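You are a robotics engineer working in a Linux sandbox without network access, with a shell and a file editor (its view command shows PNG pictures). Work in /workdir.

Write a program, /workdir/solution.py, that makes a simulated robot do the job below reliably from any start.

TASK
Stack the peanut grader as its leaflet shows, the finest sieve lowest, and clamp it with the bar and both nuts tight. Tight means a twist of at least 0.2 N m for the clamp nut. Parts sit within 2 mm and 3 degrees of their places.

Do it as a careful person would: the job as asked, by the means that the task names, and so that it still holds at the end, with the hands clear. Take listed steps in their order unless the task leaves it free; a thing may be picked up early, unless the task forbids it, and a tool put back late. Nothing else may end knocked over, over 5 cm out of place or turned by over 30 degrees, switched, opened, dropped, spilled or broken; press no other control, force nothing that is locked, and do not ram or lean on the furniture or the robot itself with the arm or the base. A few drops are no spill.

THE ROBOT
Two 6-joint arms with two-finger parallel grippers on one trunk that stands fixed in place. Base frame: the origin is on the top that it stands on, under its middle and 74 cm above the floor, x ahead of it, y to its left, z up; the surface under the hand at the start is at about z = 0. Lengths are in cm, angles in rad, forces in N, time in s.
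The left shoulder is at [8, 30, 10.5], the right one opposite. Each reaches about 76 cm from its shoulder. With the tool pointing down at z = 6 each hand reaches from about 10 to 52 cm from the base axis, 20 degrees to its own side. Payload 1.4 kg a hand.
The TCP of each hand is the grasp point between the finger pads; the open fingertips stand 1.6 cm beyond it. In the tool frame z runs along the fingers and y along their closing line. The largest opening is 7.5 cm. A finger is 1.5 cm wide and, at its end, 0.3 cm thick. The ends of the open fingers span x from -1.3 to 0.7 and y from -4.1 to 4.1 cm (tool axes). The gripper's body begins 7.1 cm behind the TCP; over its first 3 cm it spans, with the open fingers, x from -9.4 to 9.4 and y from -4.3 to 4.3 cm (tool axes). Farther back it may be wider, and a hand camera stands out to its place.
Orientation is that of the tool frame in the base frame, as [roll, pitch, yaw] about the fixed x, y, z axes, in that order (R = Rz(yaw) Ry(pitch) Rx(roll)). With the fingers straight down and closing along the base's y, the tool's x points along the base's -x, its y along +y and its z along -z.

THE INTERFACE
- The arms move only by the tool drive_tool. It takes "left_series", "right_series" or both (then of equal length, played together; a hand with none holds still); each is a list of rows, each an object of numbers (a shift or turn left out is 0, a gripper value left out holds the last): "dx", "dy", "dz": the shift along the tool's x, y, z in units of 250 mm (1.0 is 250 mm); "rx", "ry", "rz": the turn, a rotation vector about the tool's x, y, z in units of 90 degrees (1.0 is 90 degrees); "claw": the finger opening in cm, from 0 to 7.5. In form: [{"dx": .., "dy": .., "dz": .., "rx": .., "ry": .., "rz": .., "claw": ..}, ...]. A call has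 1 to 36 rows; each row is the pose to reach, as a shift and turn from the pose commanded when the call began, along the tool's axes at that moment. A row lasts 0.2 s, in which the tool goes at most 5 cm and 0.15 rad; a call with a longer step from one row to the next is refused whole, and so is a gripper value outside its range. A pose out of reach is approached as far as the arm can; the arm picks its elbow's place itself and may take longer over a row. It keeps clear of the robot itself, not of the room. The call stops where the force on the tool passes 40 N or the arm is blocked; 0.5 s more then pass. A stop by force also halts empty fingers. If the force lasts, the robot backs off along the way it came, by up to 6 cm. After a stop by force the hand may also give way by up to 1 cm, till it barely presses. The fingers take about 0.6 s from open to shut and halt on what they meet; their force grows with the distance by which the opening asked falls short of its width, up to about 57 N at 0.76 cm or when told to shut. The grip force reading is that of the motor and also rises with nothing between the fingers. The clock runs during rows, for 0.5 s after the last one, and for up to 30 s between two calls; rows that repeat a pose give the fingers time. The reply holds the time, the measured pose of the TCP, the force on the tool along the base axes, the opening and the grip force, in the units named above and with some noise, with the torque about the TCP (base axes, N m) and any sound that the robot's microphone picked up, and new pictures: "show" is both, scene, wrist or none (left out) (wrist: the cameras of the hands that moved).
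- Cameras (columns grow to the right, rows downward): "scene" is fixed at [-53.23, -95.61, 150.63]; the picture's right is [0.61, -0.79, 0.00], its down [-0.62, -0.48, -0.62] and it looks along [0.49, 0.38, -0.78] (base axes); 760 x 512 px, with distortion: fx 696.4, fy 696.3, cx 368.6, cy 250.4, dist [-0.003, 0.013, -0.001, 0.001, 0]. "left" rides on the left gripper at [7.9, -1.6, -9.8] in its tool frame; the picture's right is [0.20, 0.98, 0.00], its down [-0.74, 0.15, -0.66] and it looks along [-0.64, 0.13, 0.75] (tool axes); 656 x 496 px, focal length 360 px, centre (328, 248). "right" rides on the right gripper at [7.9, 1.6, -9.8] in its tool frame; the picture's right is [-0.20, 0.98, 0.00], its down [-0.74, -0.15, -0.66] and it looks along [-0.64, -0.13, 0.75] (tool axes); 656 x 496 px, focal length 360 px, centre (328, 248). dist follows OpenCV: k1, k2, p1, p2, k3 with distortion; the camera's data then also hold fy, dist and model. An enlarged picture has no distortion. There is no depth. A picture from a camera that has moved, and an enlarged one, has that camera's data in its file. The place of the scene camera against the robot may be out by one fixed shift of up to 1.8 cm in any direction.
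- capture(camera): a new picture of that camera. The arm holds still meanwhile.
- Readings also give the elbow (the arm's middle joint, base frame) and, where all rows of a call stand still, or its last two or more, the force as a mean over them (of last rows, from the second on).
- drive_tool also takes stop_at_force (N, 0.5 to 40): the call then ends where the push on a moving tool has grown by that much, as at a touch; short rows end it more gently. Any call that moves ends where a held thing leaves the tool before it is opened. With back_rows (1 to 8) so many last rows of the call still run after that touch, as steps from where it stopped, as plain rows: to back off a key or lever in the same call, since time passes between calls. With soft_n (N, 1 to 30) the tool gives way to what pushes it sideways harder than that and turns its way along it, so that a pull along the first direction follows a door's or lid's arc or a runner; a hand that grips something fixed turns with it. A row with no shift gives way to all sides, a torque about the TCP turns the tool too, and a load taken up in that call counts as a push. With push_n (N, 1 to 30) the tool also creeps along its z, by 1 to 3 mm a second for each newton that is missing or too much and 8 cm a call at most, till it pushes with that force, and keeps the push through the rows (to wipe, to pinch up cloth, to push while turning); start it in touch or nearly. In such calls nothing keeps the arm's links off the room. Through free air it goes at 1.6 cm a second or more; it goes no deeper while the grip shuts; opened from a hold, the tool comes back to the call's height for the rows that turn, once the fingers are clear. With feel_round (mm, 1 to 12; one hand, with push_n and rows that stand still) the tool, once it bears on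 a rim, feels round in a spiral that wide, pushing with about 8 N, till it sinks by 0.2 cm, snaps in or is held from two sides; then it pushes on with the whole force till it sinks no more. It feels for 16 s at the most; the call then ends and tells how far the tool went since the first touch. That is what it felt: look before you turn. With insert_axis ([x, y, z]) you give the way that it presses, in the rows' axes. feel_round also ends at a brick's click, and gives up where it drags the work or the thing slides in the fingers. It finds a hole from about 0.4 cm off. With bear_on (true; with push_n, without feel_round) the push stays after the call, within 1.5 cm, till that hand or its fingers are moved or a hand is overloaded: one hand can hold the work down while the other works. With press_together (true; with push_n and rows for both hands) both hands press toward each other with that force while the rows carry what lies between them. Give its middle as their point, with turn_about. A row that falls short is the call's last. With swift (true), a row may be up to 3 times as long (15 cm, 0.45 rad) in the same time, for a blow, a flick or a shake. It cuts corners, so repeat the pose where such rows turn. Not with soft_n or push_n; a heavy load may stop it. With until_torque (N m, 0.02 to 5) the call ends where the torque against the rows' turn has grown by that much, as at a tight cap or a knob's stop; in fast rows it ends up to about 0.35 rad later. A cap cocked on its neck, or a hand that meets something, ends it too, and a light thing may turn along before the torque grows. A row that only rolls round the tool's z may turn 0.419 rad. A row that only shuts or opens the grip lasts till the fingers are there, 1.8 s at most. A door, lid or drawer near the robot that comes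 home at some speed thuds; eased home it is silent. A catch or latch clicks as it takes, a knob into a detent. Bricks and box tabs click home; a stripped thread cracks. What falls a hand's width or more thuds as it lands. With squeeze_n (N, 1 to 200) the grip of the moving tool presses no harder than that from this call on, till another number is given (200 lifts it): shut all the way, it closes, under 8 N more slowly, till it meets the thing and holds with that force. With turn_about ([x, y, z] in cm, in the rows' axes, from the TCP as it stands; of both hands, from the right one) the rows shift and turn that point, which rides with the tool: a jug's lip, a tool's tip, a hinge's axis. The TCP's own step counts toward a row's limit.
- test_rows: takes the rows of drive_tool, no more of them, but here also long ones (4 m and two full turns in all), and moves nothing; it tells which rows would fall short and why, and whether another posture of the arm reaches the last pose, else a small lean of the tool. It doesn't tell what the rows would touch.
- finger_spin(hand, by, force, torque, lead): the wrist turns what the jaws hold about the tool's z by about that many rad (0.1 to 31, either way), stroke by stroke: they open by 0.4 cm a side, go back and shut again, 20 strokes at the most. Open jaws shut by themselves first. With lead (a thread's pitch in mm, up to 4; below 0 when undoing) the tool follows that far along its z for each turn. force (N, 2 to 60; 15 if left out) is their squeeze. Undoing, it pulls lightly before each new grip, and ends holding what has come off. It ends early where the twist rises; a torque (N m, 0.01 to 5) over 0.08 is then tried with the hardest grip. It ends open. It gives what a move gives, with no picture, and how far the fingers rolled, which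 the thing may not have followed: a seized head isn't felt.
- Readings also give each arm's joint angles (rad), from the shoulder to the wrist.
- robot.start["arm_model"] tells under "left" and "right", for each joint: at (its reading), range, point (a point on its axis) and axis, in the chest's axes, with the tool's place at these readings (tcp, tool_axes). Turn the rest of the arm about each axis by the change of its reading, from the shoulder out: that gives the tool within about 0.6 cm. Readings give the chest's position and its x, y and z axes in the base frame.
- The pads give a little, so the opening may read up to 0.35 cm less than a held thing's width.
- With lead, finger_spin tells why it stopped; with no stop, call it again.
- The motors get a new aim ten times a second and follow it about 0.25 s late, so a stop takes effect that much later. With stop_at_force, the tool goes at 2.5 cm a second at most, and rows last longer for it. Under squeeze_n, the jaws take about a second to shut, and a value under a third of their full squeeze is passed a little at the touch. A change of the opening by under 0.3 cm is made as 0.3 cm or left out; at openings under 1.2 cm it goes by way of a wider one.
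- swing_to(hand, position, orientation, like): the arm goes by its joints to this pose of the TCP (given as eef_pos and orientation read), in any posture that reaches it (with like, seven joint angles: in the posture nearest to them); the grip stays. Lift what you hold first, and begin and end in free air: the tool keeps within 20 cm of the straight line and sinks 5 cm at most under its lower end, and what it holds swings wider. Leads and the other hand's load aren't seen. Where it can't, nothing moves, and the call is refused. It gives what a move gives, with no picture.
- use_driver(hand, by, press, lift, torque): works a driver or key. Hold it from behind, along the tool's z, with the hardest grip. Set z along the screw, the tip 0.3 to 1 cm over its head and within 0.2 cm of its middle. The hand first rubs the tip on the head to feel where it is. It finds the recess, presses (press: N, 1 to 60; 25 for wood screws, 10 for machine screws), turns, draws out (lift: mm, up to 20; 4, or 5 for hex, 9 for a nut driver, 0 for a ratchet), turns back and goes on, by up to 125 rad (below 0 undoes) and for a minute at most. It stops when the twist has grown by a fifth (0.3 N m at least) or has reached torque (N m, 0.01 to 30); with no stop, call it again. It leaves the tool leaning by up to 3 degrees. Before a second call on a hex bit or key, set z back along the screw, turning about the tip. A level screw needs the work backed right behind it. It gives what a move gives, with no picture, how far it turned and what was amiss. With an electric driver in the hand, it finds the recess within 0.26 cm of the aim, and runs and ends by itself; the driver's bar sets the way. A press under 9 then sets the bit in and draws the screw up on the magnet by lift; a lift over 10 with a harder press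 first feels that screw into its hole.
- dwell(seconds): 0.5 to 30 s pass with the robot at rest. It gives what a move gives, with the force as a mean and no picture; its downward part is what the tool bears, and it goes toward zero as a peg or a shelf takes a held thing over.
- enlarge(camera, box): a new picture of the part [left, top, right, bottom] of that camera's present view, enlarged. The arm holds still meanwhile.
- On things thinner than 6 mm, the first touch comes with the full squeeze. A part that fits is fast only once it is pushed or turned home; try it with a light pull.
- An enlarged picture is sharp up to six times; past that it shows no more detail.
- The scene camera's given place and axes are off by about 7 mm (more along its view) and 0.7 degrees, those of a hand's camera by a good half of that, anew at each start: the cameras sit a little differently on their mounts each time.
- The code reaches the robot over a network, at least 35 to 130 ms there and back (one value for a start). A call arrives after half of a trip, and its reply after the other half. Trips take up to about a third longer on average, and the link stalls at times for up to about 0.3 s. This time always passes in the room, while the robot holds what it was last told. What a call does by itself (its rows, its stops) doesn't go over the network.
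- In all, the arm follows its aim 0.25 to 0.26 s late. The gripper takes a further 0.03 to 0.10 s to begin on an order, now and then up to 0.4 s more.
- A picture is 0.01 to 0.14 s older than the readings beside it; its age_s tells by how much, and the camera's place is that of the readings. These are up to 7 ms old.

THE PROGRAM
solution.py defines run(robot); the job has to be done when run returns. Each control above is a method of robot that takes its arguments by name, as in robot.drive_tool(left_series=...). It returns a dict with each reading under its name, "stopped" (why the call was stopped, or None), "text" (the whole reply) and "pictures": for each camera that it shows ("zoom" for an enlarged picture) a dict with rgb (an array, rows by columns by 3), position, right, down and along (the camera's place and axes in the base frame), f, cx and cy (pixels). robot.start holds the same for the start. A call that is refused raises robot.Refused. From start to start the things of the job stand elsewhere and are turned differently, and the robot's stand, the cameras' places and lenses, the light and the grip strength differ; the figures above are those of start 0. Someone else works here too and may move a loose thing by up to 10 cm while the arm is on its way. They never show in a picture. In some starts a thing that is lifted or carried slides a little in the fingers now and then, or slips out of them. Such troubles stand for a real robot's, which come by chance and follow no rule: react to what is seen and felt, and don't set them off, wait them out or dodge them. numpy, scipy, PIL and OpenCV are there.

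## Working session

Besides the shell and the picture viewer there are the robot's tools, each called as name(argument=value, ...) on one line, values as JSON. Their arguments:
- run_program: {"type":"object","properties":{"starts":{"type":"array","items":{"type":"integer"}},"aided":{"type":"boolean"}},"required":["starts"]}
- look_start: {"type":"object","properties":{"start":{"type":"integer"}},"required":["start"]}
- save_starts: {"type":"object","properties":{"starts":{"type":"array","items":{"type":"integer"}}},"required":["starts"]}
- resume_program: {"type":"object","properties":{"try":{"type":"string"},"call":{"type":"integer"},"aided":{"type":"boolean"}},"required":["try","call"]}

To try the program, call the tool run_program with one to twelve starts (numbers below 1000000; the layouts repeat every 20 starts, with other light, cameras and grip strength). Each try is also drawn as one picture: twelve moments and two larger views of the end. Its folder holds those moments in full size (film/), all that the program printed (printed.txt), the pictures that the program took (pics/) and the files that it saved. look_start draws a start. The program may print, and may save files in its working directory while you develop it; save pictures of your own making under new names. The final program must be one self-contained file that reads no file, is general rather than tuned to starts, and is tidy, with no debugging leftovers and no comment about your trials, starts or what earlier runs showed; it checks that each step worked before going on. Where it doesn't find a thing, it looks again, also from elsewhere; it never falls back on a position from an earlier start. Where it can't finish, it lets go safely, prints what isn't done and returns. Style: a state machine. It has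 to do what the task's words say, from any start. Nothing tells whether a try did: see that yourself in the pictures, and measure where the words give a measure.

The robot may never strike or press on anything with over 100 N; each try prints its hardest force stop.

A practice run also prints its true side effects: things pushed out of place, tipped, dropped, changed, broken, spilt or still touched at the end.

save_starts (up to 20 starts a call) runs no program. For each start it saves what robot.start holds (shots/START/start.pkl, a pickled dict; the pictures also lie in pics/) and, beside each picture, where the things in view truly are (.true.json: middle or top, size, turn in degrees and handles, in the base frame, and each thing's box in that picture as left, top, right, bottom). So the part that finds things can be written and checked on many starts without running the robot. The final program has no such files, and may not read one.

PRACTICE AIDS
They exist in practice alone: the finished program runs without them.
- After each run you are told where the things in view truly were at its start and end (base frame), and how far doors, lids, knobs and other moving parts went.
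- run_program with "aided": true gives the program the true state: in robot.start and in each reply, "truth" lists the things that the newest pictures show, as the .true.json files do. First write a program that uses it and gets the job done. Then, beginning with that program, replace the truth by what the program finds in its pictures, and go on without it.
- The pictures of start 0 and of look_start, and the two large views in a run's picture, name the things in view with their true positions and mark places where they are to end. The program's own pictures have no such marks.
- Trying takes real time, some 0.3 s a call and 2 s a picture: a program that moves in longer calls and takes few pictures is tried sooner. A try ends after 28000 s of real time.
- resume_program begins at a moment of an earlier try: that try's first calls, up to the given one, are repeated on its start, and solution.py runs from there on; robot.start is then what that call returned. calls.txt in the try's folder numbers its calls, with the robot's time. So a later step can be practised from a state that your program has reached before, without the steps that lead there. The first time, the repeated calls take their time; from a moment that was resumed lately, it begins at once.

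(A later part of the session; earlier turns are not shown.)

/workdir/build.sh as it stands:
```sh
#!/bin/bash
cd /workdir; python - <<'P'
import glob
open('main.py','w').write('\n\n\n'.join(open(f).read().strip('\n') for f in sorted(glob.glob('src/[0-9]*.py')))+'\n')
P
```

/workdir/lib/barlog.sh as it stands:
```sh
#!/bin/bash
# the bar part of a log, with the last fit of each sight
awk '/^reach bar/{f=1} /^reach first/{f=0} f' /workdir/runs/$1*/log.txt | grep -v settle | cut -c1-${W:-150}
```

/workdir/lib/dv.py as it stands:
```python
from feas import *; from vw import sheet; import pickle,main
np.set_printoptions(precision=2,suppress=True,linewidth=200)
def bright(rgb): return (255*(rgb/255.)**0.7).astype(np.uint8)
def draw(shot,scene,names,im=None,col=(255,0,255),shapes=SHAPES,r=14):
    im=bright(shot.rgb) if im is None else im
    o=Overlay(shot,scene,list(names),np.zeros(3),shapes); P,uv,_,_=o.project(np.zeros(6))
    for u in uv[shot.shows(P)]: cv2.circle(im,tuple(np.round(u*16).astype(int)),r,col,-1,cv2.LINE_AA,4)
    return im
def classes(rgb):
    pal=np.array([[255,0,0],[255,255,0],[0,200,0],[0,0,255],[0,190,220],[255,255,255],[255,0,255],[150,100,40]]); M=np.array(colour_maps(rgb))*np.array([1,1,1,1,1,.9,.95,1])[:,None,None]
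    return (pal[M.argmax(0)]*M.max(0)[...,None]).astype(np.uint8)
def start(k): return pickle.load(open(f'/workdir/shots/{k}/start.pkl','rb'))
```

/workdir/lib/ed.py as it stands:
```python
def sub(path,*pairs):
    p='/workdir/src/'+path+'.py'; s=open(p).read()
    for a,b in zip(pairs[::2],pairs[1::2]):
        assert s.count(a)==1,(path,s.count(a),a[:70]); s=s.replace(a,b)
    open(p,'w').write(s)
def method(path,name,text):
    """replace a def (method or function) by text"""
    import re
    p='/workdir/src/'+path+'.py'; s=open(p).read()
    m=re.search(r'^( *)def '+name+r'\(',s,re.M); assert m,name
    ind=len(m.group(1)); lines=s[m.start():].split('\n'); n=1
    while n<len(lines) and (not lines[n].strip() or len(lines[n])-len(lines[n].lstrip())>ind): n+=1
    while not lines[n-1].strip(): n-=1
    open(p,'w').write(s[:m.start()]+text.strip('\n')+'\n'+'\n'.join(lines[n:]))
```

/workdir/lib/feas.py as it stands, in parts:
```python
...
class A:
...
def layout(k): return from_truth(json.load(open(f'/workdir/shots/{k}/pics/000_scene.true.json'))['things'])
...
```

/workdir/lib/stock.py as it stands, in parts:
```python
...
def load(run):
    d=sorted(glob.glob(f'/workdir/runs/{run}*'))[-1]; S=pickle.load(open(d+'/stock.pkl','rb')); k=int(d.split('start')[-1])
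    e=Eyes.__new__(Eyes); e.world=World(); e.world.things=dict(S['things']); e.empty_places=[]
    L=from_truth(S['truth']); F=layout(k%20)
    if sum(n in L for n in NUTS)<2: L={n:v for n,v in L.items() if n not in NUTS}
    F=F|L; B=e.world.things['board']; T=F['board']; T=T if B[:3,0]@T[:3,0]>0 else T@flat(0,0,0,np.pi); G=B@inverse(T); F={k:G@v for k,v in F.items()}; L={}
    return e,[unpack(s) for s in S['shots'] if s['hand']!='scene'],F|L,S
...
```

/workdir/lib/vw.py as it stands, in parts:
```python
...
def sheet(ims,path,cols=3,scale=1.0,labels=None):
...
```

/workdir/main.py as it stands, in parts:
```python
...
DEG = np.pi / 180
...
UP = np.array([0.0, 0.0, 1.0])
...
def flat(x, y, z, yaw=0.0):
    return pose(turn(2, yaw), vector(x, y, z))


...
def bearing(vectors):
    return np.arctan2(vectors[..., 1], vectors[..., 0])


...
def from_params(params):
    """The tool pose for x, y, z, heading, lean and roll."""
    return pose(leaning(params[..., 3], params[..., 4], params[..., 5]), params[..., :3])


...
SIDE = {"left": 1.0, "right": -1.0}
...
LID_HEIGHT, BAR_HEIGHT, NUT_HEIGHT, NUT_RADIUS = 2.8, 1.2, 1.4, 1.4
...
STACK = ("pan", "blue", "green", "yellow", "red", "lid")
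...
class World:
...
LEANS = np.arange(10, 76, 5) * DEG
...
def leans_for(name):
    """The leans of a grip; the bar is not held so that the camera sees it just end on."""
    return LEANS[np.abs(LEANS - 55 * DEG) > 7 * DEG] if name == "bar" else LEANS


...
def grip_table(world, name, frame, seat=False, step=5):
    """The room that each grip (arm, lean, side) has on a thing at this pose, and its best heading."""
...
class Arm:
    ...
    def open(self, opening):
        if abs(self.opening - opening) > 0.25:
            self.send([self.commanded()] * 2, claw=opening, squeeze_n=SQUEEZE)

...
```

```bash
cd /workdir; cat lib/feas3.py; python lib/vf.py 038_start2 -c -r s134 >/dev/null; python - <<'EOF'
import sys,pickle; sys.path.insert(0,'/workdir/lib')
from vf import *
out=pickle.load(open('/tmp/barr.pkl','rb'))
ims=[];L=[]
for e,i in ((11,5),(12,6),(9,6),(13,5)):
    o=out[e][i]; im=cv2.imdecode(o['im'],1); ims.append(cv2.resize(im[60:330,200:500],None,fx=2.4,fy=2.4,interpolation=cv2.INTER_CUBIC)); L.append(f"{o['run']} s{o['sid']} {o['e']} m{o['fit'].matched:.2f}")
sheet(ims,'/workdir/view/a.png',2,1,L)
EOF
```

```text
from feas import *
import main as m, multiprocessing as mp
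def one(a):
    k,shift=a
    w=World(); w.things={n:shifted(T,np.array(shift)) for n,T in layout(k).items()}; w.arms={h:A(h) for h in SIDE}; S=w.things['stand']; out=[]; t0=time.time()
    for h,o in w.arms.items(): o.tool=from_params(np.array([22,47*SIDE[h],20,0,.3,0]))
    studs=[7,-7]
    for i,n in enumerate(STACK+('bar',)+NUTS):
        if n not in w.things or slant(w.things[n])>.6: w.things[n]=free_spots(w,n,1)[0]
        z=1.4+2.75*i if n in STACK else 18 if n=='bar' else 19.2
        seats=[S@flat(px,0,z) for px in (studs if n in NUTS else (0,))]; s=n[:1]
        for hop in range(4):
            try: t=plan_transfer(w,n,seats)
            except Trouble as e: s+=' FAIL'; w.things[n]=seats[0]; break
            T=t.goal@t.hold; room=w.clearance(t.arm,shifted(T,np.outer([0,2.5],UP)),release_opening(n),touch=w.bearers(t.goal)|{n}).min()
            s+=f' {t.arm.hand[0]}{t.lean/DEG:.0f}'+({0:'',1:'+',-1:'-'}[int(t.side*SIDE[t.arm.hand])])+f':{room:.1f}'+('' if t.final else '>top' if t.goal[2,3]>5 else '>brd'); w.things[n]=t.goal
            if t.final:
                w.built.append(n)
                if n in NUTS:
                    studs=[studs[j] for j in range(len(studs)) if seats[j] is not t.goal]
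                    try: st=best_stroke(w,w.arms.values(),LEANS[3:],t.goal); s+=f' ({st.arm.hand[0]}{st.lean/DEG:.0f} {(st.first-st.last)/DEG:.0f})'
                    except Trouble: s+=' NOSTROKE'
                break
        out.append(s)
    return f'{k} '+'|'.join(out)
if __name__=='__main__':
    if len(sys.argv)>3: m.LIKE[:2]=eval(sys.argv[3])
    with mp.Pool(2) as p: print('\n'.join(p.map(one,[(k,eval(sys.argv[2]) if len(sys.argv)>2 else (0,0,0)) for k in (eval(sys.argv[1]) if len(sys.argv)>1 else range(20))])))
```

View /workdir/view/a.png

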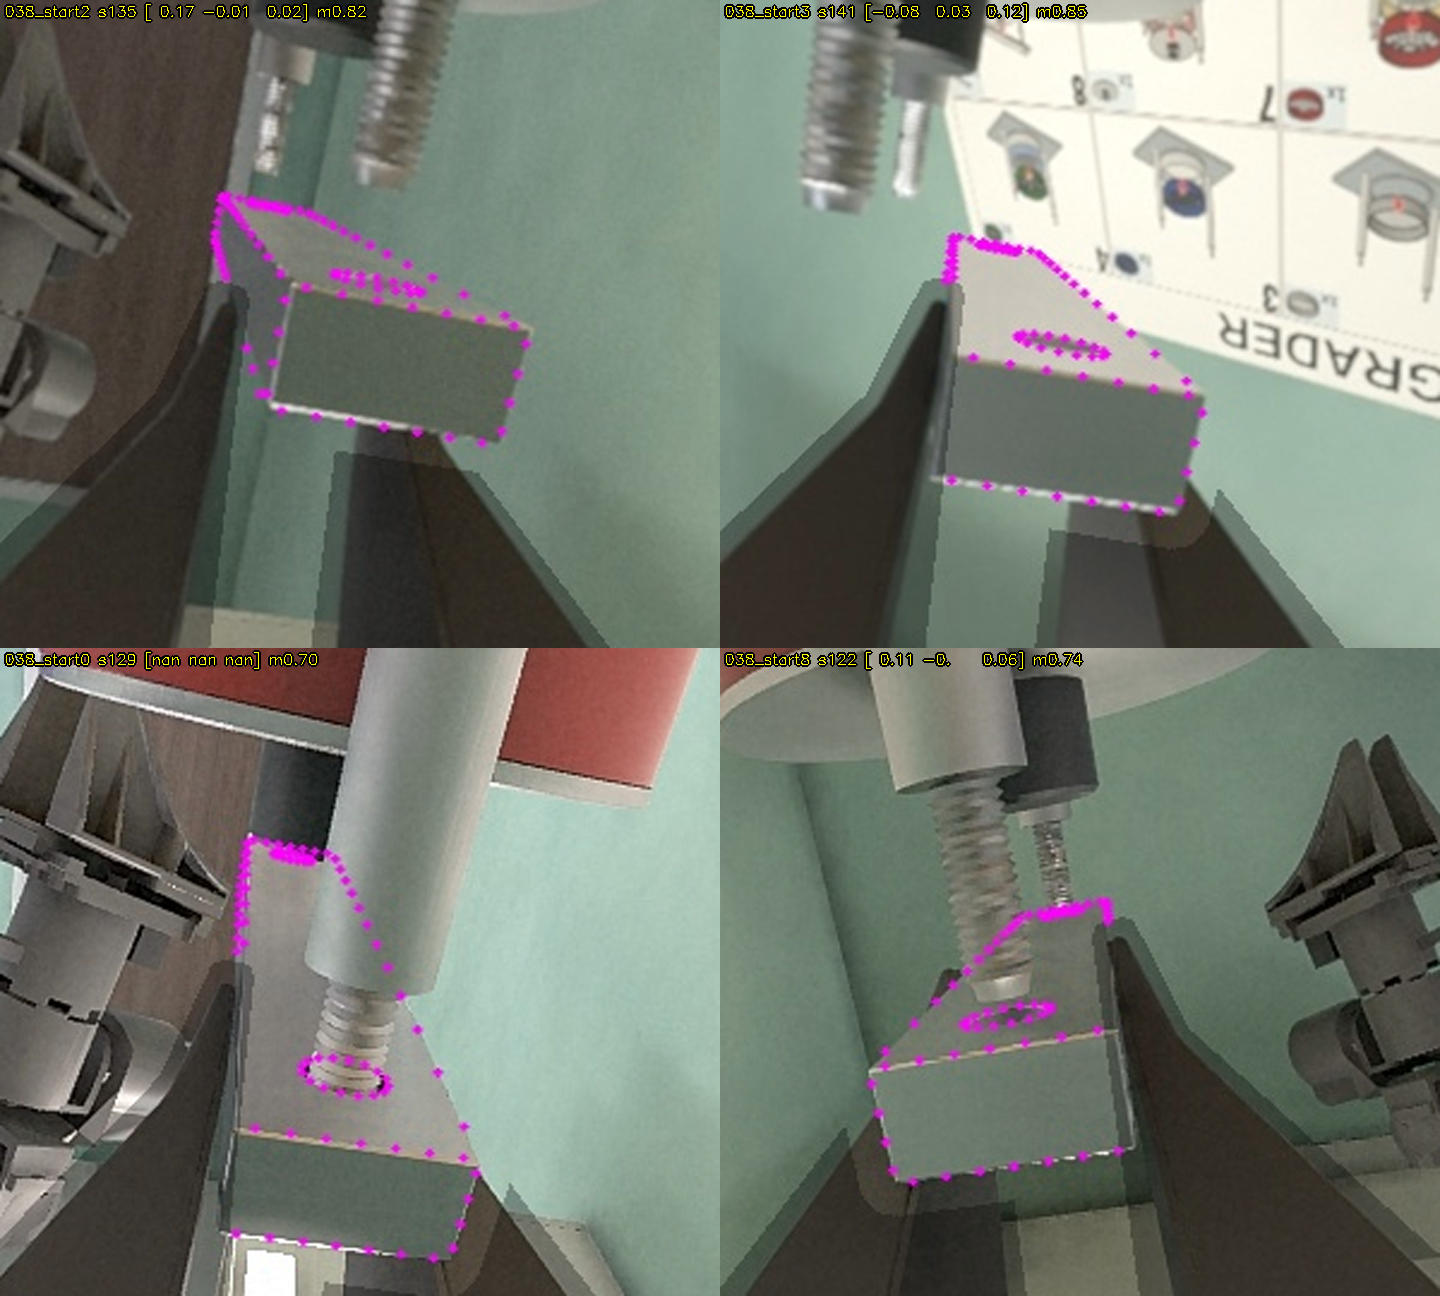

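```bash
cd /workdir/lib; cat > feas4.py <<'EOF'
from feas import *
import main as m, multiprocessing as mp
def one(k):
    w=World(); w.things=layout(k); w.arms={h:A(h) for h in SIDE}; S=w.things['stand']
    for h,o in w.arms.items(): o.tool=from_params(np.array([22,47*SIDE[h],20,0,.3,0]))
    for i,n in enumerate(STACK): w.things[n]=S@flat(0,0,1.4+2.75*i); w.built.append(n)
    m.leans_for=lambda n:np.arange(35,91,5)*DEG
    r,h=grip_table(w,'bar',S@flat(0,0,18),True)
    knob=w.things['lid'][:3,3]+LID_HEIGHT*UP
    rk=np.max([grip_table(w,'bar',flat(*knob,bearing(S[:3,0])+a*DEG))[0] for a in range(40,141,10)],0)
    return f'{k:2d} '+' '.join(f'{x:4.1f}' if x>-.5 else '  - ' for x in np.minimum(r,rk*0+9).max((0,2)))+'  | with knob '+' '.join(f'{x:4.1f}' if x>-.5 else '  - ' for x in np.minimum(r,rk).max((0,2))[6:])
if __name__=='__main__':
    print('   '+' '.join(f'{x:4d}' for x in range(35,91,5)))
    with mp.Pool(2) as p: print('\n'.join(p.map(one,range(20))))
EOF
export OMP_NUM_THREADS=1 OPENBLAS_NUM_THREADS=1; time python feas4.py
```

```text
     35   40   45   50   55   60   65   70   75   80   85   90
 0   -    -    -    -    -    -    -   1.2  1.0  0.9  1.0  1.0  | with knob   -   1.2  0.8  0.3 -0.2 -0.4
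 1  2.5  2.5  2.5  2.5  2.4  2.0  1.6  1.2  1.1  0.9  1.0  1.0  | with knob  1.5  1.2  0.8  0.3 -0.2 -0.4
 2   -    -    -    -   0.7  1.9  1.6  1.2  1.1  0.9  1.0  1.0  | with knob  1.5  1.2  0.8  0.3 -0.2 -0.4
 3   -    -   0.6  2.5  2.4  2.1  1.6  1.3  1.2  0.9  1.0  1.1  | with knob  1.6  1.2  0.8  0.2 -0.2 -0.4
 4   -    -   2.0  2.4  2.4  2.0  1.6  1.2  1.1  0.9  0.9  1.0  | with knob  1.5  1.2  0.8  0.3 -0.2 -0.4
 5   -    -   0.9  2.4  2.4  2.0  1.6  1.2  1.1  0.9  0.9  1.0  | with knob  1.5  1.2  0.8  0.3 -0.2 -0.4
 6   -    -    -    -   1.2  1.9  1.6  1.2  1.1  0.9  0.9  1.0  | with knob  1.5  1.2  0.8  0.3 -0.2 -0.4
 7   -    -    -  -0.4  1.3  1.9  1.5  1.2  1.1  0.9  0.9  1.0  | with knob  1.5  1.2  0.8  0.3 -0.2 -0.4
 8   -    -    -    -    -   0.8  1.5  1.2  1.1  0.9  0.9  1.0  | with knob  1.5  1.2  0.8  0.3 -0.2 -0.4
 9  2.4  2.5  2.5  2.5  2.4  2.0  1.6  1.2  1.1  0.9  1.0  1.0  | with knob  1.5  1.2  0.8  0.3 -0.2 -0.4
10   -    -    -  -0.0  1.8  2.0  1.6  1.2  1.1  0.9  0.9  1.0  | with knob  1.5  1.2  0.8  0.3 -0.2 -0.4
11   -   2.2  2.5  2.5  2.4  2.0  1.6  1.2  1.1  0.9  0.9  1.0  | with knob  1.5  1.2  0.8  0.3 -0.2 -0.4
12  2.5  2.5  2.5  2.5  2.4  2.0  1.6  1.2  1.1  0.9  1.0  1.0  | with knob  1.5  1.2  0.8  0.3 -0.2 -0.4
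13  2.5  2.5  2.5  2.5  2.4  2.0  1.6  1.2  1.1  0.9  1.0  1.0  | with knob  1.5  1.2  0.8  0.3 -0.2 -0.4
14   -    -   1.9  2.4  2.4  2.0  1.6  1.2  1.1  0.9  0.9  1.0  | with knob  1.5  1.2  0.8  0.3 -0.2 -0.4
15   -  -0.2  2.3  2.5  2.4  2.1  1.6  1.3  1.2  1.0  1.0  1.1  | with knob  1.6  1.3  0.8  0.2 -0.2 -0.4
16   -   0.0  2.3  2.5  2.4  2.0  1.6  1.2  1.1  0.9  0.9  1.0  | with knob  1.5  1.2  0.8  0.3 -0.2 -0.4
17  2.6  2.6  2.6  2.5  2.4  2.0  1.6  1.3  1.1  0.9  1.0  1.1  | with knob  1.5  1.2  0.8  0.2 -0.2 -0.4
18   -    -    -    -    -   0.4  1.5  1.2  1.1  0.9  1.0  1.0  | with knob  1.5  1.2  0.8  0.3 -0.2 -0.4
19   -    -   2.3  2.5  2.4  2.0  1.6  1.2  1.1  0.9  0.9  1.0  | with knob  1.5  1.2  0.8  0.3 -0.2 -0.4
real	0m1.172s
user	0m1.720s
sys	0m0.149s
```

```bash
cd /workdir; PYTHONPATH=lib python - <<'EOF'
from ed import *
sub('40_plans','np.abs(LEANS - 55 * DEG) > 7 * DEG','np.abs(LEANS - 57 * DEG) > 10 * DEG')
EOF
./build.sh; W=150 lib/barlog.sh 038_start3 | grep -v '  fit ' | cut -c1-135 | head -120
```

```text
reach bar [299] t=554 cpu=57 real=785
    plan bar right lean 35 side 1.0 pick -103 place [-9.96 35.  ] final False goal [ 40.36 -15.46  19.15] slant 0
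grasp bar [302] t=560 cpu=58 real=789
    shut [306] 2.31
carry bar [308] t=568 cpu=58 real=797
    sight [310] [ 0.35  0.03 -2.2 ] [ 0.19 -1.18 -0.1 ] load [ 3.17 -0.05  0.27] F [-5.4, -2.5, -6.5] TRUE [-0.74 -0.68 20.05] tilt 0
align bar [310] t=574 cpu=59 real=806
    sight [311] [ 0.35  0.04 -2.22] [ 0.07 -1.08 -0.23] load [ 3.18 -0.06  0.27] F [-6.4, -2.2, -7.2] TRUE [-0.74 -0.68 20.15] tilt 0
    sight [318] [ 0.04 -0.04 -0.4 ] [ 0.23  0.36 -0.32] load [ 3.18 -0.05  0.27] F [-0.7, 0.2, -1.8] TRUE [-0.54 -0.45 18.25] tilt 0
lower bar [318] t=584 cpu=59 real=818
    sight [320] [ 0.21  0.02 -0.02] [-0.07  0.42 -0.36] load [ 3.18 -0.06  0.26] F [4.2, 3.0, 6.5] TRUE [-0.61 -0.53 17.95] tilt 0
    relax [320] twist 0.02 F [4.2, 3.0, 6.5] grip 59.1
release bar [321] t=588 cpu=60 real=830
reach bar [324] t=591 cpu=60 real=834
    plan bar right lean 40 side 0.0 pick -10 place [-10.36  40.  ] final False goal [ 40.4  -15.49  19.15] slant 0
find bar [327] t=602 cpu=61 real=841
reach bar [334] t=624 cpu=66 real=862
  TROUBLE no grip reaches the bar
recover bar [335] t=636 cpu=67 real=869
reach bar [335] t=636 cpu=67 real=869
  TROUBLE no grip reaches the bar
recover bar [335] t=636 cpu=67 real=870
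find bar [335] t=636 cpu=67 real=870
reach bar [341] t=654 cpu=72 real=886
    plan bar left lean 65 side -1.0 pick -10 place [-50.36  65.  ] final True goal [ 40.44 -15.43  19.2 ] slant 0
grasp bar [345] t=670 cpu=72 real=897
    shut [349] 2.31
carry bar [351] t=678 cpu=73 real=908
    sight [353] [-1.47 -2.26 -2.81] [-3.05 -1.38  0.34] load [-0.31  0.04  4.37] F [-5.3, 5.2, -5.3] TRUE [-0.21  2.61 20.65] tilt 0
align bar [353] t=682 cpu=73 real=913
    sight [354] [-1.55 -2.21 -2.85] [-2.9  -1.24  0.2 ] load [-0.34  0.05  4.42] F [-5.7, 5.3, -5.0] TRUE [-0.21  2.61 20.65] tilt 0
    sight [361] [-1.71 -1.83 -2.73] [-1.59 -1.14  0.28] load [-0.35  0.05  4.45] F [5.2, -4.9, 1.7] TRUE [ 0.08  2.48 20.55] tilt 0
    sight [368] [-1.82 -1.93 -3.25] [-1.44 -0.98  0.09] load [-0.39  0.06  4.54] F [-0.8, 0.6, -2.1] TRUE [ 0.01  2.55 21.05] tilt 0
    sight [375] [-1.76 -2.   -3.14] [-1.32 -1.19  0.06] load [-0.4   0.06  4.55] F [0.4, -0.9, -2.1] TRUE [-0.07  2.62 20.95] tilt 0
    sight [382] [-1.87 -1.91 -3.3 ] [-0.66 -0.72  0.02] load [-0.4   0.05  4.54] F [-0.1, 0.6, -3.7] TRUE [-0.07  2.62 21.15] tilt 0
    sight [389] [-1.9  -1.9  -3.71] [-0.57 -0.67  0.07] load [-0.39  0.05  4.54] F [-3.3, 2.8, -4.0] TRUE [ 0.07  2.62 21.55] tilt 0
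thread bar [389] t=724 cpu=76 real=965
    sight [397] [-0.19 -0.27 -4.28] [7.8  5.43 0.21] load [-2.02 -0.03  3.94] F [0.2, -0.5, 0.8] TRUE [-0.16  0.42 20.35] tilt 0
    sight [404] [-1.61  2.02 -4.14] [ 7.11  5.49 -0.45] load [-1.98 -0.01  3.96] F [-5.7, 7.2, -3.2] TRUE [ 2.41 -0.02 20.35] tilt 0
    sight [411] [-0.94  1.28 -4.54] [ 3.96  3.65 -0.24] load [-1.97 -0.01  3.96] F [-1.7, 3.0, -4.8] TRUE [ 1.29 -0.   20.75] tilt 5
    sight [418] [-0.76  1.13 -4.7 ] [3.15 2.26 0.22] load [-1.98 -0.01  3.95] F [-1.5, 3.2, -3.8] TRUE [ 1.07 -0.08 20.95] tilt 6
align bar [419] t=760 cpu=77 real=1065
    sight [420] [-0.56  0.85 -5.51] [2.43 1.7  0.32] load [-1.97 -0.01  3.95] F [-5.9, 7.0, -6.7] TRUE [ 0.64 -0.1  21.75] tilt 7
    sight [427] [-0.56 -0.03 -4.38] [ 2.35 -0.18  3.41] load [-1.93 -0.01  3.97] F [0.5, -3.1, -0.6] TRUE [ 0.04  0.44 20.66] tilt 8
    sight [434] [-0.59  0.03 -4.42] [ 1.75 -0.6   3.55] load [-1.93 -0.01  3.97] F [1.1, -3.2, 0.6] TRUE [ 0.09  0.51 20.66] tilt 9
    sight [441] [-0.57 -0.02 -4.33] [ 2.23 -0.25  3.51] load [-1.92 -0.01  3.97] F [-0.8, 0.1, -2.6] TRUE [ 0.04  0.44 20.66] tilt 8
    sight [448] [-0.6   0.01 -4.07] [ 1.86 -0.69  3.47] load [-1.91 -0.01  3.98] F [4.1, -8.0, 2.8] TRUE [ 0.09  0.51 20.36] tilt 9
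    sight [455] [-0.59 -0.04 -4.1 ] [ 1.92 -0.63  3.54] load [-1.92 -0.01  3.97] F [5.3, -8.7, -0.9] TRUE [ 0.09  0.51 20.46] tilt 9
    sight [462] [-0.58 -0.05 -4.47] [ 2.01 -0.53  3.62] load [-1.92 -0.01  3.97] F [4.4, -8.4, 3.3] TRUE [ 0.09  0.51 20.76] tilt 9
thread bar [468] t=820 cpu=79 real=1262
    sight [476] [-0.22  0.22 -3.54] [-0.24 -0.33  0.13] load [-1.78 -0.02  4.05] F [4.0, -6.0, 5.2] TRUE [ 0.06  0.01 20.06] tilt 8
    sight [483] [-0.21  0.19 -2.79] [0.61 0.7  0.09] load [-1.8  -0.02  4.04] F [6.6, -8.6, -1.0] TRUE [-0.01  0.07 19.25] tilt 7
    sight [490] [-0.19  0.19 -2.78] [ 0.33  0.12 -0.08] load [-1.76 -0.01  4.06] F [-0.8, 1.6, -12.7] TRUE [-0.01  0.07 19.35] tilt 7
    sight [497] [-0.17  0.17 -2.79] [ 0.31  0.13 -0.11] load [-1.75 -0.01  4.06] F [5.9, -7.0, -4.4] TRUE [-0.01  0.07 19.35] tilt 7
    sight [499] [-0.21  0.19 -2.26] [ 0.63  0.31 -0.01] load [-1.75 -0.01  4.06] F [5.1, -7.4, 4.0] TRUE [-0.01  0.07 18.85] tilt 7
feel_for_studs bar [499] t=857 cpu=81 real=1387
    sight [500] [-0.21  0.19 -2.25] [ 0.6   0.34 -0.  ] load [-1.75 -0.01  4.06] F [5.4, -7.3, 3.1] TRUE [-0.01  0.07 18.85] tilt 7
    relax [500] twist 0.04 F [5.4, -7.3, 3.1] grip 58.8
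      [502 drive_tool] stopped in row 3 (left hand): it sank and bears again, or is held from two sides; the commanded pose is now the 
    felt [502] t=864
    sight [504] [-0.16  0.15 -1.2 ] [ 5.62  4.91 -0.41] load [-1.84 -0.01  4.02] F [-0.1, 1.8, -1.2] TRUE [ 0.14  0.01 17.95] tilt 0
    relax [504] twist -0.01 F [-0.1, 1.8, -1.2] grip 58.9
      [506 drive_tool] None the left tool went since the first touch: [0.0, 0.16, -0.06]
    felt [506] t=884
  TROUBLE the bar is not in the hand
recover bar [508] t=886 cpu=82 real=1492
    relax [512] twist -0.18 F [-0.9, 0.1, 10.4] grip 59.7
reach bar [515] t=901 cpu=83 real=1533
    plan bar right lean 40 side 0.0 pick 29 place [-10.13  40.  ] final False goal [ 40.66 -15.33  19.15] slant 0
grasp bar [519] t=914 cpu=84 real=1543
    shut [523] 2.33
carry bar [525] t=922 cpu=84 real=1558
    sight [527] [ 0.28 -0.11 -2.04] [-0.07 -0.98 -0.07] load [ 1.43 -0.03  1.36] F [-0.2, 1.3, 1.7] TRUE [-0.34 -0.23 19.95] tilt 0
align bar [527] t=928 cpu=85 real=1565
    sight [528] [ 0.28 -0.11 -2.04] [ 0.08 -1.27  0.06] load [ 1.43 -0.02  1.34] F [0.1, 0.5, 1.6] TRUE [-0.34 -0.23 19.95] tilt 0
    sight [535] [ 0.07  0.05 -0.42] [-0.06  0.16  0.17] load [1.47 0.   1.28] F [-1.5, 0.7, -0.4] TRUE [ 0.01 -0.14 18.35] tilt 0
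lower bar [535] t=938 cpu=86 real=1577
    sight [537] [-0.16 -0.07 -0.05] [-0.31  0.73 -0.01] load [ 1.48 -0.    1.27] F [4.3, 3.3, 6.7] TRUE [ 0.07  0.07 17.95] tilt 0
    relax [537] twist -0.06 F [4.3, 3.3, 6.7] grip 59.0
release bar [538] t=941 cpu=86 real=1589
reach bar [541] t=945 cpu=86 real=1593
    plan bar left lean 65 side -1.0 pick -11 place [-50.73  65.  ] final True goal [ 40.6  -15.47  19.2 ] slant 0
grasp bar [544] t=957 cpu=87 real=1602
    shut [549] 2.33
carry bar [551] t=966 cpu=87 real=1613
    sight [553] [-1.77 -1.88 -2.66] [-1.65 -1.24 -0.21] load [-0.82 -0.02  4.04] F [6.1, -7.9, 2.2] TRUE [-0.2   2.47 20.45] tilt 0
align bar [553] t=970 cpu=88 real=1619
    sight [554] [-1.76 -1.92 -2.66] [-1.62 -1.4  -0.4 ] load [-0.81 -0.02  4.03] F [6.3, -6.5, 3.4] TRUE [-0.2   2.47 20.45] tilt 0
    sight [561] [-1.62 -1.77 -4.31] [3.64 2.84 1.65] load [-1.58 -0.03  3.74] F [-0.6, 0.7, -1.8] TRUE [-0.19  2.33 21.35] tilt 0
    sight [568] [-2.18 -1.74 -3.65] [-0.39  0.05 -0.56] load [-1.57 -0.03  3.74] F [2.5, -3.3, 0.7] TRUE [ 0.02  2.76 20.65] tilt 5
thread bar [568] t=987 cpu=89 real=1639
    sight [576] [-0.82 -1.13 -2.72] [-1.85 -0.54 -2.  ] load [-1.58 -0.03  3.73] F [-1.1, 3.3, -5.4] TRUE [-0.5   1.32 19.75] tilt 7
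    sight [583] [-0.87 -1.02 -2.72] [-0.67  0.35 -2.08] load [-1.65 -0.02  3.69] F [0.7, 2.7, -0.3] TRUE [-0.34  1.33 19.65] tilt 6
    sight [590] [-1.05 -0.81 -2.72] [-0.4   0.5  -2.17] load [-1.67 -0.02  3.68] F [5.6, -3.8, 1.8] TRUE [-0.13  1.27 19.65] tilt 6
    sight [597] [-1.02 -0.82 -2.74] [-0.49  0.45 -2.1 ] load [-1.67 -0.02  3.68] F [2.4, -1.2, -2.2] TRUE [-0.13  1.27 19.65] tilt 6
align bar [598] t=1023 cpu=90 real=1748
    sight [599] [-0.86 -1.   -3.55] [-1.42  0.05 -2.04] load [-1.64 -0.02  3.7 ] F [-5.3, 7.5, -7.5] TRUE [-0.41  1.25 20.45] tilt 6
    sight [606] [-1.63 -1.54 -3.58] [-0.21  0.28  0.43] load [-1.64 -0.02  3.7 ] F [4.8, -4.7, 1.5] TRUE [-0.25  2.19 20.55] tilt 6
    sight [613] [-2.03 -1.91 -3.84] [-0.13 -0.3  -0.04] load [-1.65 -0.02  3.7 ] F [-0.5, 0.3, -1.6] TRUE [-0.28  2.75 20.75] tilt 6
thread bar [613] t=1040 cpu=91 real=1769
    sight [621] [-0.93 -0.97 -2.77] [-1.48 -0.48 -2.04] load [-1.66 -0.02  3.7 ] F [-0.1, 2.7, -4.0] TRUE [-0.28  1.26 19.65] tilt 7
    sight [628] [-0.97 -0.89 -2.77] [-0.36  0.45 -2.01] load [-1.7  -0.02  3.67] F [-1.4, 5.0, -2.9] TRUE [-0.27  1.26 19.65] tilt 6
    sight [635] [-0.98 -0.88 -2.79] [-0.56  0.48 -1.92] load [-1.71 -0.02  3.67] F [-1.5, 4.4, -3.4] TRUE [-0.2   1.34 19.65] tilt 6
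    sight [642] [-1.01 -0.83 -2.79] [-0.43  0.5  -1.87] load [-1.74 -0.02  3.69] F [-1.5, 4.6, -2.9] TRUE [-0.13  1.27 19.65] tilt 6
align bar [643] t=1076 cpu=93 real=1885
    sight [644] [-1.06 -0.77 -3.92] [-0.03  1.08 -1.97] load [-1.72 -0.02  3.7 ] F [-6.0, 7.5, -7.6] TRUE [-0.13  1.27 20.85] tilt 6
    sight [651] [-1.72 -1.65 -3.54] [-0.98 -0.51  0.4 ] load [-1.72 -0.01  3.7 ] F [1.6, -2.6, -2.5] TRUE [-0.27  2.33 20.45] tilt 7
    sight [658] [-1.92 -1.85 -3.63] [-0.53 -0.32 -0.04] load [-1.71 -0.02  3.7 ] F [-1.3, 1.4, -4.5] TRUE [-0.28  2.61 20.45] tilt 7
    sight [664] [-1.97 -1.79 -3.71] [-0.39 -0.14  0.01] load [-1.71 -0.01  3.7 ] F [-0.4, -0.3, -0.4] TRUE [-0.21  2.68 20.55] tilt 7
thread bar [664] t=1100 cpu=94 real=1917
    sight [672] [-0.9  -0.91 -3.11] [-1.16 -0.19 -2.23] load [-1.72 -0.01  3.7 ] F [-1.1, 3.9, -3.1] TRUE [-0.35  1.19 19.95] tilt 7
    sight [679] [-0.95 -0.87 -2.82] [-0.3   0.76 -2.04] load [-1.81 -0.01  3.64] F [-0.7, 3.2, -1.5] TRUE [-0.28  1.26 19.55] tilt 7
    sight [686] [-0.96 -0.83 -2.84] [-0.47  0.52 -2.15] load [-1.81 -0.01  3.64] F [-3.5, 6.1, -4.2] TRUE [-0.28  1.26 19.55] tilt 7
    sight [693] [-0.96 -0.82 -2.81] [-0.5   0.6  -2.08] load [-1.81 -0.01  3.64] F [0.2, 2.9, -0.9] TRUE [-0.28  1.26 19.55] tilt 7
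align bar [694] t=1136 cpu=96 real=2046
    sight [695] [-0.9  -0.9  -3.71] [-1.25  0.33 -2.09] load [-1.79 -0.01  3.65] F [-5.5, 8.1, -6.9] TRUE [-0.35  1.19 20.45] tilt 7
    sight [702] [-1.62 -1.54 -3.62] [-0.12  0.16  0.6 ] load [-1.79 -0.01  3.65] F [1.6, -2.6, -0.1] TRUE [-0.26  2.19 20.35] tilt 7
    sight [709] [-2.   -1.78 -3.84] [-0.14 -0.12  0.04] load [-1.8  -0.01  3.65] F [1.5, -0.7, 0.9] TRUE [-0.21  2.68 20.55] tilt 7
thread bar [709] t=1154 cpu=97 real=2071
    sight [717] [-0.93 -0.86 -2.84] [-1.49 -0.33 -2.31] load [-1.8  -0.01  3.65] F [1.2, -0.1, -5.5] TRUE [-0.29  1.26 19.56] tilt 8
```

```bash
cd /workdir; awk '/^reach bar/{f=1} f' runs/038_start3/log.txt | sed -n 1,75p | cut -c1-140; cat lib/mv.py | head -20; python lib/mv.py 038_start3 353 376
```

```text
reach bar [299] t=554 cpu=57 real=785
    plan bar right lean 35 side 1.0 pick -103 place [-9.96 35.  ] final False goal [ 40.36 -15.46  19.15] slant 0
        fit 639 s114 bar ev 0.77 cl 1.24 m 0.81 seen 0.50 step [-0.08 -0.57  0.12] [ 0.06 -0.24  0.2 ]
        fit 640 s114 bar ev 0.77 cl 1.28 m 0.85 seen 0.51 step [-0.02 -0.09  0.12] [-0.15 -0.04  0.03]
        fit 641 s114 bar ev 0.76 cl 1.21 m 0.79 seen 0.51 step [ 0.17  0.26 -0.43] [-4.75  1.85 -0.71]
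        fit 642 s114 bar ev 0.77 cl 1.26 m 0.85 seen 0.50 step [0.   0.01 0.01] [ 0.02 -0.04 -0.  ]
        fit 643 s114 first nut ev -1.00 cl -1.00 m 0.00 seen 0.00 step [0. 0. 0.] [0. 0. 0.]
        fit 644 s114 second nut ev -1.00 cl -1.00 m 0.00 seen 0.00 step [0. 0. 0.] [0. 0. 0.]
grasp bar [302] t=560 cpu=58 real=789
        settle 0 calls [-0.05  0.03  0.03] -> [-0.05  0.03  0.03] [-0.01 -0.05  0.08]
        fit 645 s115 bar ev 0.82 cl 1.32 m 0.84 seen 0.51 step [-0.06 -0.07 -0.02] [-0.03 -0.25 -0.13]
        fit 646 s115 bar ev 0.82 cl 1.32 m 0.84 seen 0.51 step [-0.01 -0.02  0.1 ] [-0.14 -0.26 -0.  ]
        fit 647 s115 bar ev 0.79 cl 1.24 m 0.74 seen 0.55 step [-0.03  0.07 -0.12] [0.42 3.08 0.11]
    shut [306] 2.31
        fit 648 s116 bar ev 0.34 cl 0.95 m 0.84 seen 0.41 step [-0.02  0.06 -0.14] [0.24 0.14 0.36]
carry bar [308] t=568 cpu=58 real=797
        fit 649 s117 bar ev 0.96 cl 1.14 m 0.86 seen 0.41 step [-0.01 -0.03  0.01] [-0.37  0.22  0.25]
        fit 650 s117 bar ev 0.95 cl 1.11 m 0.82 seen 0.41 step [-0.04 -0.02  0.01] [-0.67  0.31  0.21]
        fit 651 s117 posts+ ev 0.38 cl 0.53 m 0.78 seen 0.23 step [ 0.13 -0.24 -0.12] [-0.44 -0.04 -0.35]
    sight [310] [ 0.35  0.03 -2.2 ] [ 0.19 -1.18 -0.1 ] load [ 3.17 -0.05  0.27] F [-5.4, -2.5, -6.5] TRUE [-0.74 -0.68 20.05] tilt 0
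align bar [310] t=574 cpu=59 real=806
        fit 652 s118 bar ev 0.95 cl 1.13 m 0.86 seen 0.41 step [-0.01 -0.03 -0.  ] [-0.29  0.02  0.33]
        fit 653 s118 bar ev 0.94 cl 1.12 m 0.85 seen 0.41 step [-0.03 -0.03 -0.  ] [-0.54  0.02  0.29]
        fit 654 s118 posts+ ev 0.38 cl 0.53 m 0.77 seen 0.23 step [ 0.12 -0.2  -0.13] [-0.35 -0.02 -0.32]
    sight [311] [ 0.35  0.04 -2.22] [ 0.07 -1.08 -0.23] load [ 3.18 -0.06  0.27] F [-6.4, -2.2, -7.2] TRUE [-0.74 -0.68 20.15] tilt 0
        settle 5 calls [0.23 0.04 0.33] -> [ 0.04 -0.04  0.01] [-0.02 -0.11 -0.18]
        fit 655 s119 bar ev 0.89 cl 1.11 m 0.87 seen 0.41 step [-0.01 -0.03  0.  ] [-0.27  0.02  0.23]
        fit 656 s119 bar ev 0.92 cl 1.10 m 0.83 seen 0.41 step [-0.04 -0.04 -0.01] [-0.38 -0.19  0.21]
        fit 657 s119 posts+ ev 0.56 cl 0.69 m 0.78 seen 0.29 step [-0.02 -0.11 -0.1 ] [-0.08  0.41 -0.54]
    sight [318] [ 0.04 -0.04 -0.4 ] [ 0.23  0.36 -0.32] load [ 3.18 -0.05  0.27] F [-0.7, 0.2, -1.8] TRUE [-0.54 -0.45 18.25] tilt 0
lower bar [318] t=584 cpu=59 real=818
        fit 658 s120 bar ev 0.89 cl 1.07 m 0.82 seen 0.40 step [-0.01 -0.04 -0.  ] [-0.22  0.18  0.22]
        fit 659 s120 bar ev 0.92 cl 1.05 m 0.78 seen 0.40 step [-0.04 -0.04 -0.01] [-0.28  0.09  0.21]
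        fit 660 s120 posts+ ev 0.62 cl 0.69 m 0.78 seen 0.29 step [-0.05 -0.02 -0.1 ] [ 0.08  0.37 -0.49]
    sight [320] [ 0.21  0.02 -0.02] [-0.07  0.42 -0.36] load [ 3.18 -0.06  0.26] F [4.2, 3.0, 6.5] TRUE [-0.61 -0.53 17.95] tilt 0
    relax [320] twist 0.02 F [4.2, 3.0, 6.5] grip 59.1
release bar [321] t=588 cpu=60 real=830
        fit 661 s121 bar ev 0.72 cl 0.94 m 0.56 seen 0.57 step [ 2.6  -0.46  0.03] [-0.3  -0.62 -0.07]
reach bar [324] t=591 cpu=60 real=834
    plan bar right lean 40 side 0.0 pick -10 place [-10.36  40.  ] final False goal [ 40.4  -15.49  19.15] slant 0
        fit 662 s122 bar ev 0.75 cl 0.85 m 0.43 seen 0.55 step [0.67 0.01 0.04] [-0.34 -0.54 -1.52]
        fit 663 s122 bar ev 0.47 cl 0.80 m 0.37 seen 1.00 step [ 2.46 -1.93  0.73] [ 3.6  10.15 10.63]
find bar [327] t=602 cpu=61 real=841
        fit 664 s127 bar ev 0.03 cl 0.06 m 0.31 seen 0.13 step [-0.75  0.2   0.  ] [0.01 0.02 0.6 ]
        fit 665 s127 bar ev -1.00 cl -1.00 m 0.00 seen 0.00 step [ 0.02 -0.73 -0.08] [ 0.09  0.09 -9.61]
        fit 666 s125 bar ev 0.45 cl 0.73 m 0.81 seen 0.29 step [ 0.05 -1.43 -0.01] [-0.21 -0.18 -5.84]
        fit 667 s126 bar ev 0.33 cl 0.58 m 0.88 seen 0.23 step [-0.14 -0.11 -0.04] [0.26 0.33 0.7 ]
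        fit 668 s127 bar ev 0.09 cl 0.18 m 0.33 seen 0.16 step [0.21 0.85 0.02] [-0.09 -0.06  4.15]
        fit 669 s127 bar ev 0.07 cl 0.14 m 0.18 seen 0.27 step [ 0.06 -0.74 -0.06] [ 0.05  0.22 -2.95]
        fit 670 s125 bar ev -0.01 cl 0.22 m 0.24 seen 0.31 step [-0.99 -1.06 -0.1 ] [ 0.04  0.15 -1.45]
        fit 671 s126 bar ev -1.00 cl -1.00 m 0.00 seen 0.00 step [0. 0. 0.] [0. 0. 0.]
        fit 672 s127 bar ev 0.25 cl 0.38 m 0.23 seen 0.71 step [-2.62 -1.13 -0.02] [ 0.09 -0.    2.24]
        fit 673 s127 bar ev 0.33 cl 0.37 m 0.18 seen 0.68 step [-0.72 -0.57 -0.09] [-0.21  0.29  2.2 ]
        fit 674 s126 bar ev 0.04 cl 0.07 m 0.15 seen 0.34 step [0.53 0.17 0.07] [-0.21  0.2   1.5 ]
        fit 675 s125 bar ev 0.12 cl 0.17 m 0.58 seen 0.10 step [0.93 2.02 0.06] [-0.09  0.08  9.98]
        fit 676 s127 bar ev 0.84 cl 0.84 m 0.42 seen 0.58 step [0.74 1.52 0.06] [  0.01   0.28 -17.11]
        fit 677 s127 bar ev 0.48 cl 0.68 m 0.55 seen 0.39 step [-0.12 -0.06  0.07] [-0.1   0.12 -1.03]
        fit 678 s126 bar ev -1.00 cl -1.00 m 0.00 seen 0.00 step [-0.24  0.28 -0.05] [ 0.27  0.   -2.75]
        fit 679 s125 bar ev 0.32 cl 0.42 m 0.48 seen 0.26 step [-0.29  0.29 -0.07] [ 0.47 -0.14 -1.31]
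        fit 680 s125 bar ev 0.31 cl 0.28 m 0.13 seen 0.70 step [-0.74 -2.35  0.01] [ 0.08 -0.16 -5.22]
        fit 681 s125 bar ev 0.50 cl 0.73 m 0.39 seen 0.59 step [1.15 1.06 0.01] [-0.06 -0.   -7.42]
        fit 682 s126 bar ev 0.41 cl 0.42 m 0.18 seen 0.65 step [ 0.31 -0.07  0.07] [ 0.22 -0.21  0.27]
        fit 683 s127 bar ev -1.00 cl -1.00 m 0.00 seen 0.00 step [1.84 0.1  0.01] [ 0.15  0.07 -4.87]
        fit 684 s127 bar ev 0.60 cl 0.38 m 0.23 seen 0.42 step [3.43 0.82 0.1 ] [ 0.34  0.27 -8.81]
        fit 685 s127 bar ev 0.52 cl 0.46 m 0.40 seen 0.46 step [-0.32 -0.53 -0.06] [  0.38  -0.04 -12.05]
        fit 686 s125 bar ev -1.00 cl -1.00 m 0.00 seen 0.00 step [0. 0. 0.] [0. 0. 0.]
        fit 687 s126 bar ev 0.66 cl 0.57 m 0.33 seen 0.52 step [-0.8  -1.   -0.12] [ 0.41  0.01 -7.47]
        fit 688 s127 bar ev -1.00 cl -1.00 m 0.00 seen 0.00 step [-1.83 -0.23 -2.43] [-10.63 -14.18  -3.21]
        fit 689 s127 bar ev -1.00 cl -1.00 m 0.00 seen 0.00 step [0. 0. 0.] [0. 0. 0.]
        fit 690 s125 bar ev 0.39 cl 0.65 m 1.00 seen 0.20 step [ 1.41 -2.47  0.3 ] [-1.48 -3.53 -5.68]
        fit 691 s126 bar ev 0.21 cl 0.36 m 1.00 seen 0.11 step [ 1.14 -1.54  0.07] [-0.69 -0.91 -1.06]
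        fit 692 s127 bar ev 0.09 cl 0.19 m 0.35 seen 0.22 step [ 0.42 -0.61 -0.16] [-9.07  7.29 11.8 ]
        fit 693 s127 bar ev 0.04 cl 0.17 m 0.39 seen 0.21 step [-0.11  0.18  0.01] [-0.01 -0.72  1.1 ]
        fit 694 s125 bar ev -0.02 cl 0.38 m 0.40 seen 0.44 step [-0.72  0.29 -0.26] [ 5.32  8.64 -3.56]
        fit 695 s126 bar ev -1.00 cl -1.00 m 0.00 seen 0.00 step [-0.32  0.31 -0.06] [-0.27 -1.21  0.06]
import sys,pickle; sys.path.insert(0,'/workdir/lib')
from vf import *
np.set_printoptions(precision=0,suppress=True,linewidth=200)
d=rundir(sys.argv[1]); M=pickle.load(open(d+'/moves.pkl','rb'))
for n,hand,q0,cmd,q,aim in M:
    if int(sys.argv[2])<=n<=int(sys.argv[3]):
        f=lambda v:' '.join('%4.0f'%(1000*x) for x in v); p=lambda v:' '.join('%5.2f'%x for x in v)
        print(n,hand[0],'%2d'%len(cmd),'S' if aim is not None else ' ','first',f(cmd[0]-q0),'| end',f(cmd[-1]-q),'| moved',f(q-q0),'|',p(forward(hand,q)[:3,3]-forward(hand,q0)[:3,3]))
print(np.round(q,2).tolist())
353 l  1   first   -6   11  -34  -52  -20  -11 | end   -6   11  -34  -53  -20  -11 | moved    0    0   -0    0    0    0 |  0.00  0.00  0.01
354 l  1   first   -6   11  -34  -53  -20  -11 | end   -6   10  -32  -54  -20  -11 | moved   -0    1   -2    1   -0   -0 |  0.01 -0.01  0.02
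355 l  4   first   -9  -36   28  -59  -22   22 | end   -6  -37   16  -61  -13   13 | moved   -4   -2   20  -29  -12   16 |  0.07 -0.15 -0.22
356 l  3 S first   -4  -40  -25  -52   16  -13 | end   -3  -39  -25  -49   11  -13 | moved   -0   -1    0   -3    5   -1 |  0.10  0.04  0.13
357 l  3 S first   -2  -41  -28  -52    7   -8 | end   -2  -40  -29  -51    6   -8 | moved    0   -1    1   -1    1    1 |  0.00  0.00  0.06
358 l  3 S first   -1  -24  -32  -52    3  -13 | end   -2  -25  -26  -53    5  -13 | moved    0    2   -6    1   -1   -0 |  0.02 -0.09  0.15
359 l  3 S first   -1  -28  -16  -52    3  -14 | end   -1  -28  -15  -54    5  -13 | moved   -0   -0   -1    1   -2   -1 | -0.01  0.00  0.03
360 l  3 S first   -0  -30   14  -52   14   -8 | end   -3  -30    8  -52    8   -8 | moved    2   -0    6   -0    6    1 | -0.07  0.04 -0.24
361 l  1   first   -3  -30    8  -52    8   -8 | end   -2  -30    8  -52   10   -7 | moved   -1   -0    0   -0   -2   -1 |  0.00 -0.00 -0.01
362 l  4   first   -1  -37  -34  -39    5   16 | end   -5  -40  -34  -50   16   12 | moved   -4   -1   -2   -0    3    6 |  0.17  0.13  0.15
363 l  3 S first    6  -45  -35  -52    9  -13 | end    3  -37  -32  -50   13  -11 | moved    3   -8   -3   -2   -3   -2 | -0.17 -0.11  0.57
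364 l  3 S first    2  -22  -19  -52   14   -7 | end    1  -23  -19  -49   11   -7 | moved    1    1   -0   -3    3    0 |  0.03 -0.05  0.05
365 l  3 S first   -7  -14   14  -52    7   -4 | end   -4  -17   16  -55    7   -4 | moved   -2    3   -2    3   -0   -1 |  0.11  0.06 -0.13
366 l  3 S first   -3  -25   19  -52    4   -2 | end   -3  -23    8  -49    3   -3 | moved    1   -3   11   -3    2    1 | -0.10  0.08 -0.29
367 l  3 S first   -2  -14  -28  -52  -15   -2 | end   -2  -14  -25  -52  -12   -3 | moved    0    1   -2   -1   -2    2 |  0.00 -0.07  0.08
368 l  1   first   -2  -14  -25  -52  -12   -3 | end   -2  -15  -24  -53  -12   -3 | moved   -0    0   -1    1   -0   -0 |  0.01  0.00  0.02
369 l  3   first   -1  -39   29  -63   -6   18 | end   -0  -37   19  -60   -5   17 | moved   -1   -2   10   -3   -1    0 | -0.06  0.09 -0.29
370 l  3 S first   -0  -41   12  -52   -3   20 | end    0  -41   11  -52   -2   18 | moved   -0   -0    1   -0   -1    2 | -0.01 -0.00  0.00
371 l  3 S first    0  -44    7  -52   13   11 | end    1  -41    5  -52   12   11 | moved   -1   -2    1   -1    2    0 |  0.05  0.09  0.08
372 l  3 S first    7  -43    3  -52    7    6 | end    2  -41    0  -49    5    7 | moved    5   -2    3   -3    2   -0 | -0.17 -0.12  0.02
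373 l  3 S first   -7  -24  -25  -52    3    4 | end   -3  -27  -21  -56    2    3 | moved   -3    2   -5    3    1    1 |  0.17  0.10  0.03
374 l  3 S first   -2  -28  -12  -52  -15    2 | end   -1  -27  -15  -48   -8    4 | moved   -1   -1    3   -5   -7   -2 | -0.02 -0.04  0.03
375 l  1   first   -1  -27  -15  -48   -8    4 | end   -1  -27  -15  -48   -8    4 | moved    0    0   -0    0    0    0 |  0.00  0.00  0.01
376 l  4   first   -0  -35   20  -43   -4    2 | end    3  -36    9  -54   13    0 | moved    5   -1   13   -6    7    1 | -0.18 -0.04 -0.42
[-0.76, -0.03, 1.62, 1.18, 1.56, 0.05]
```

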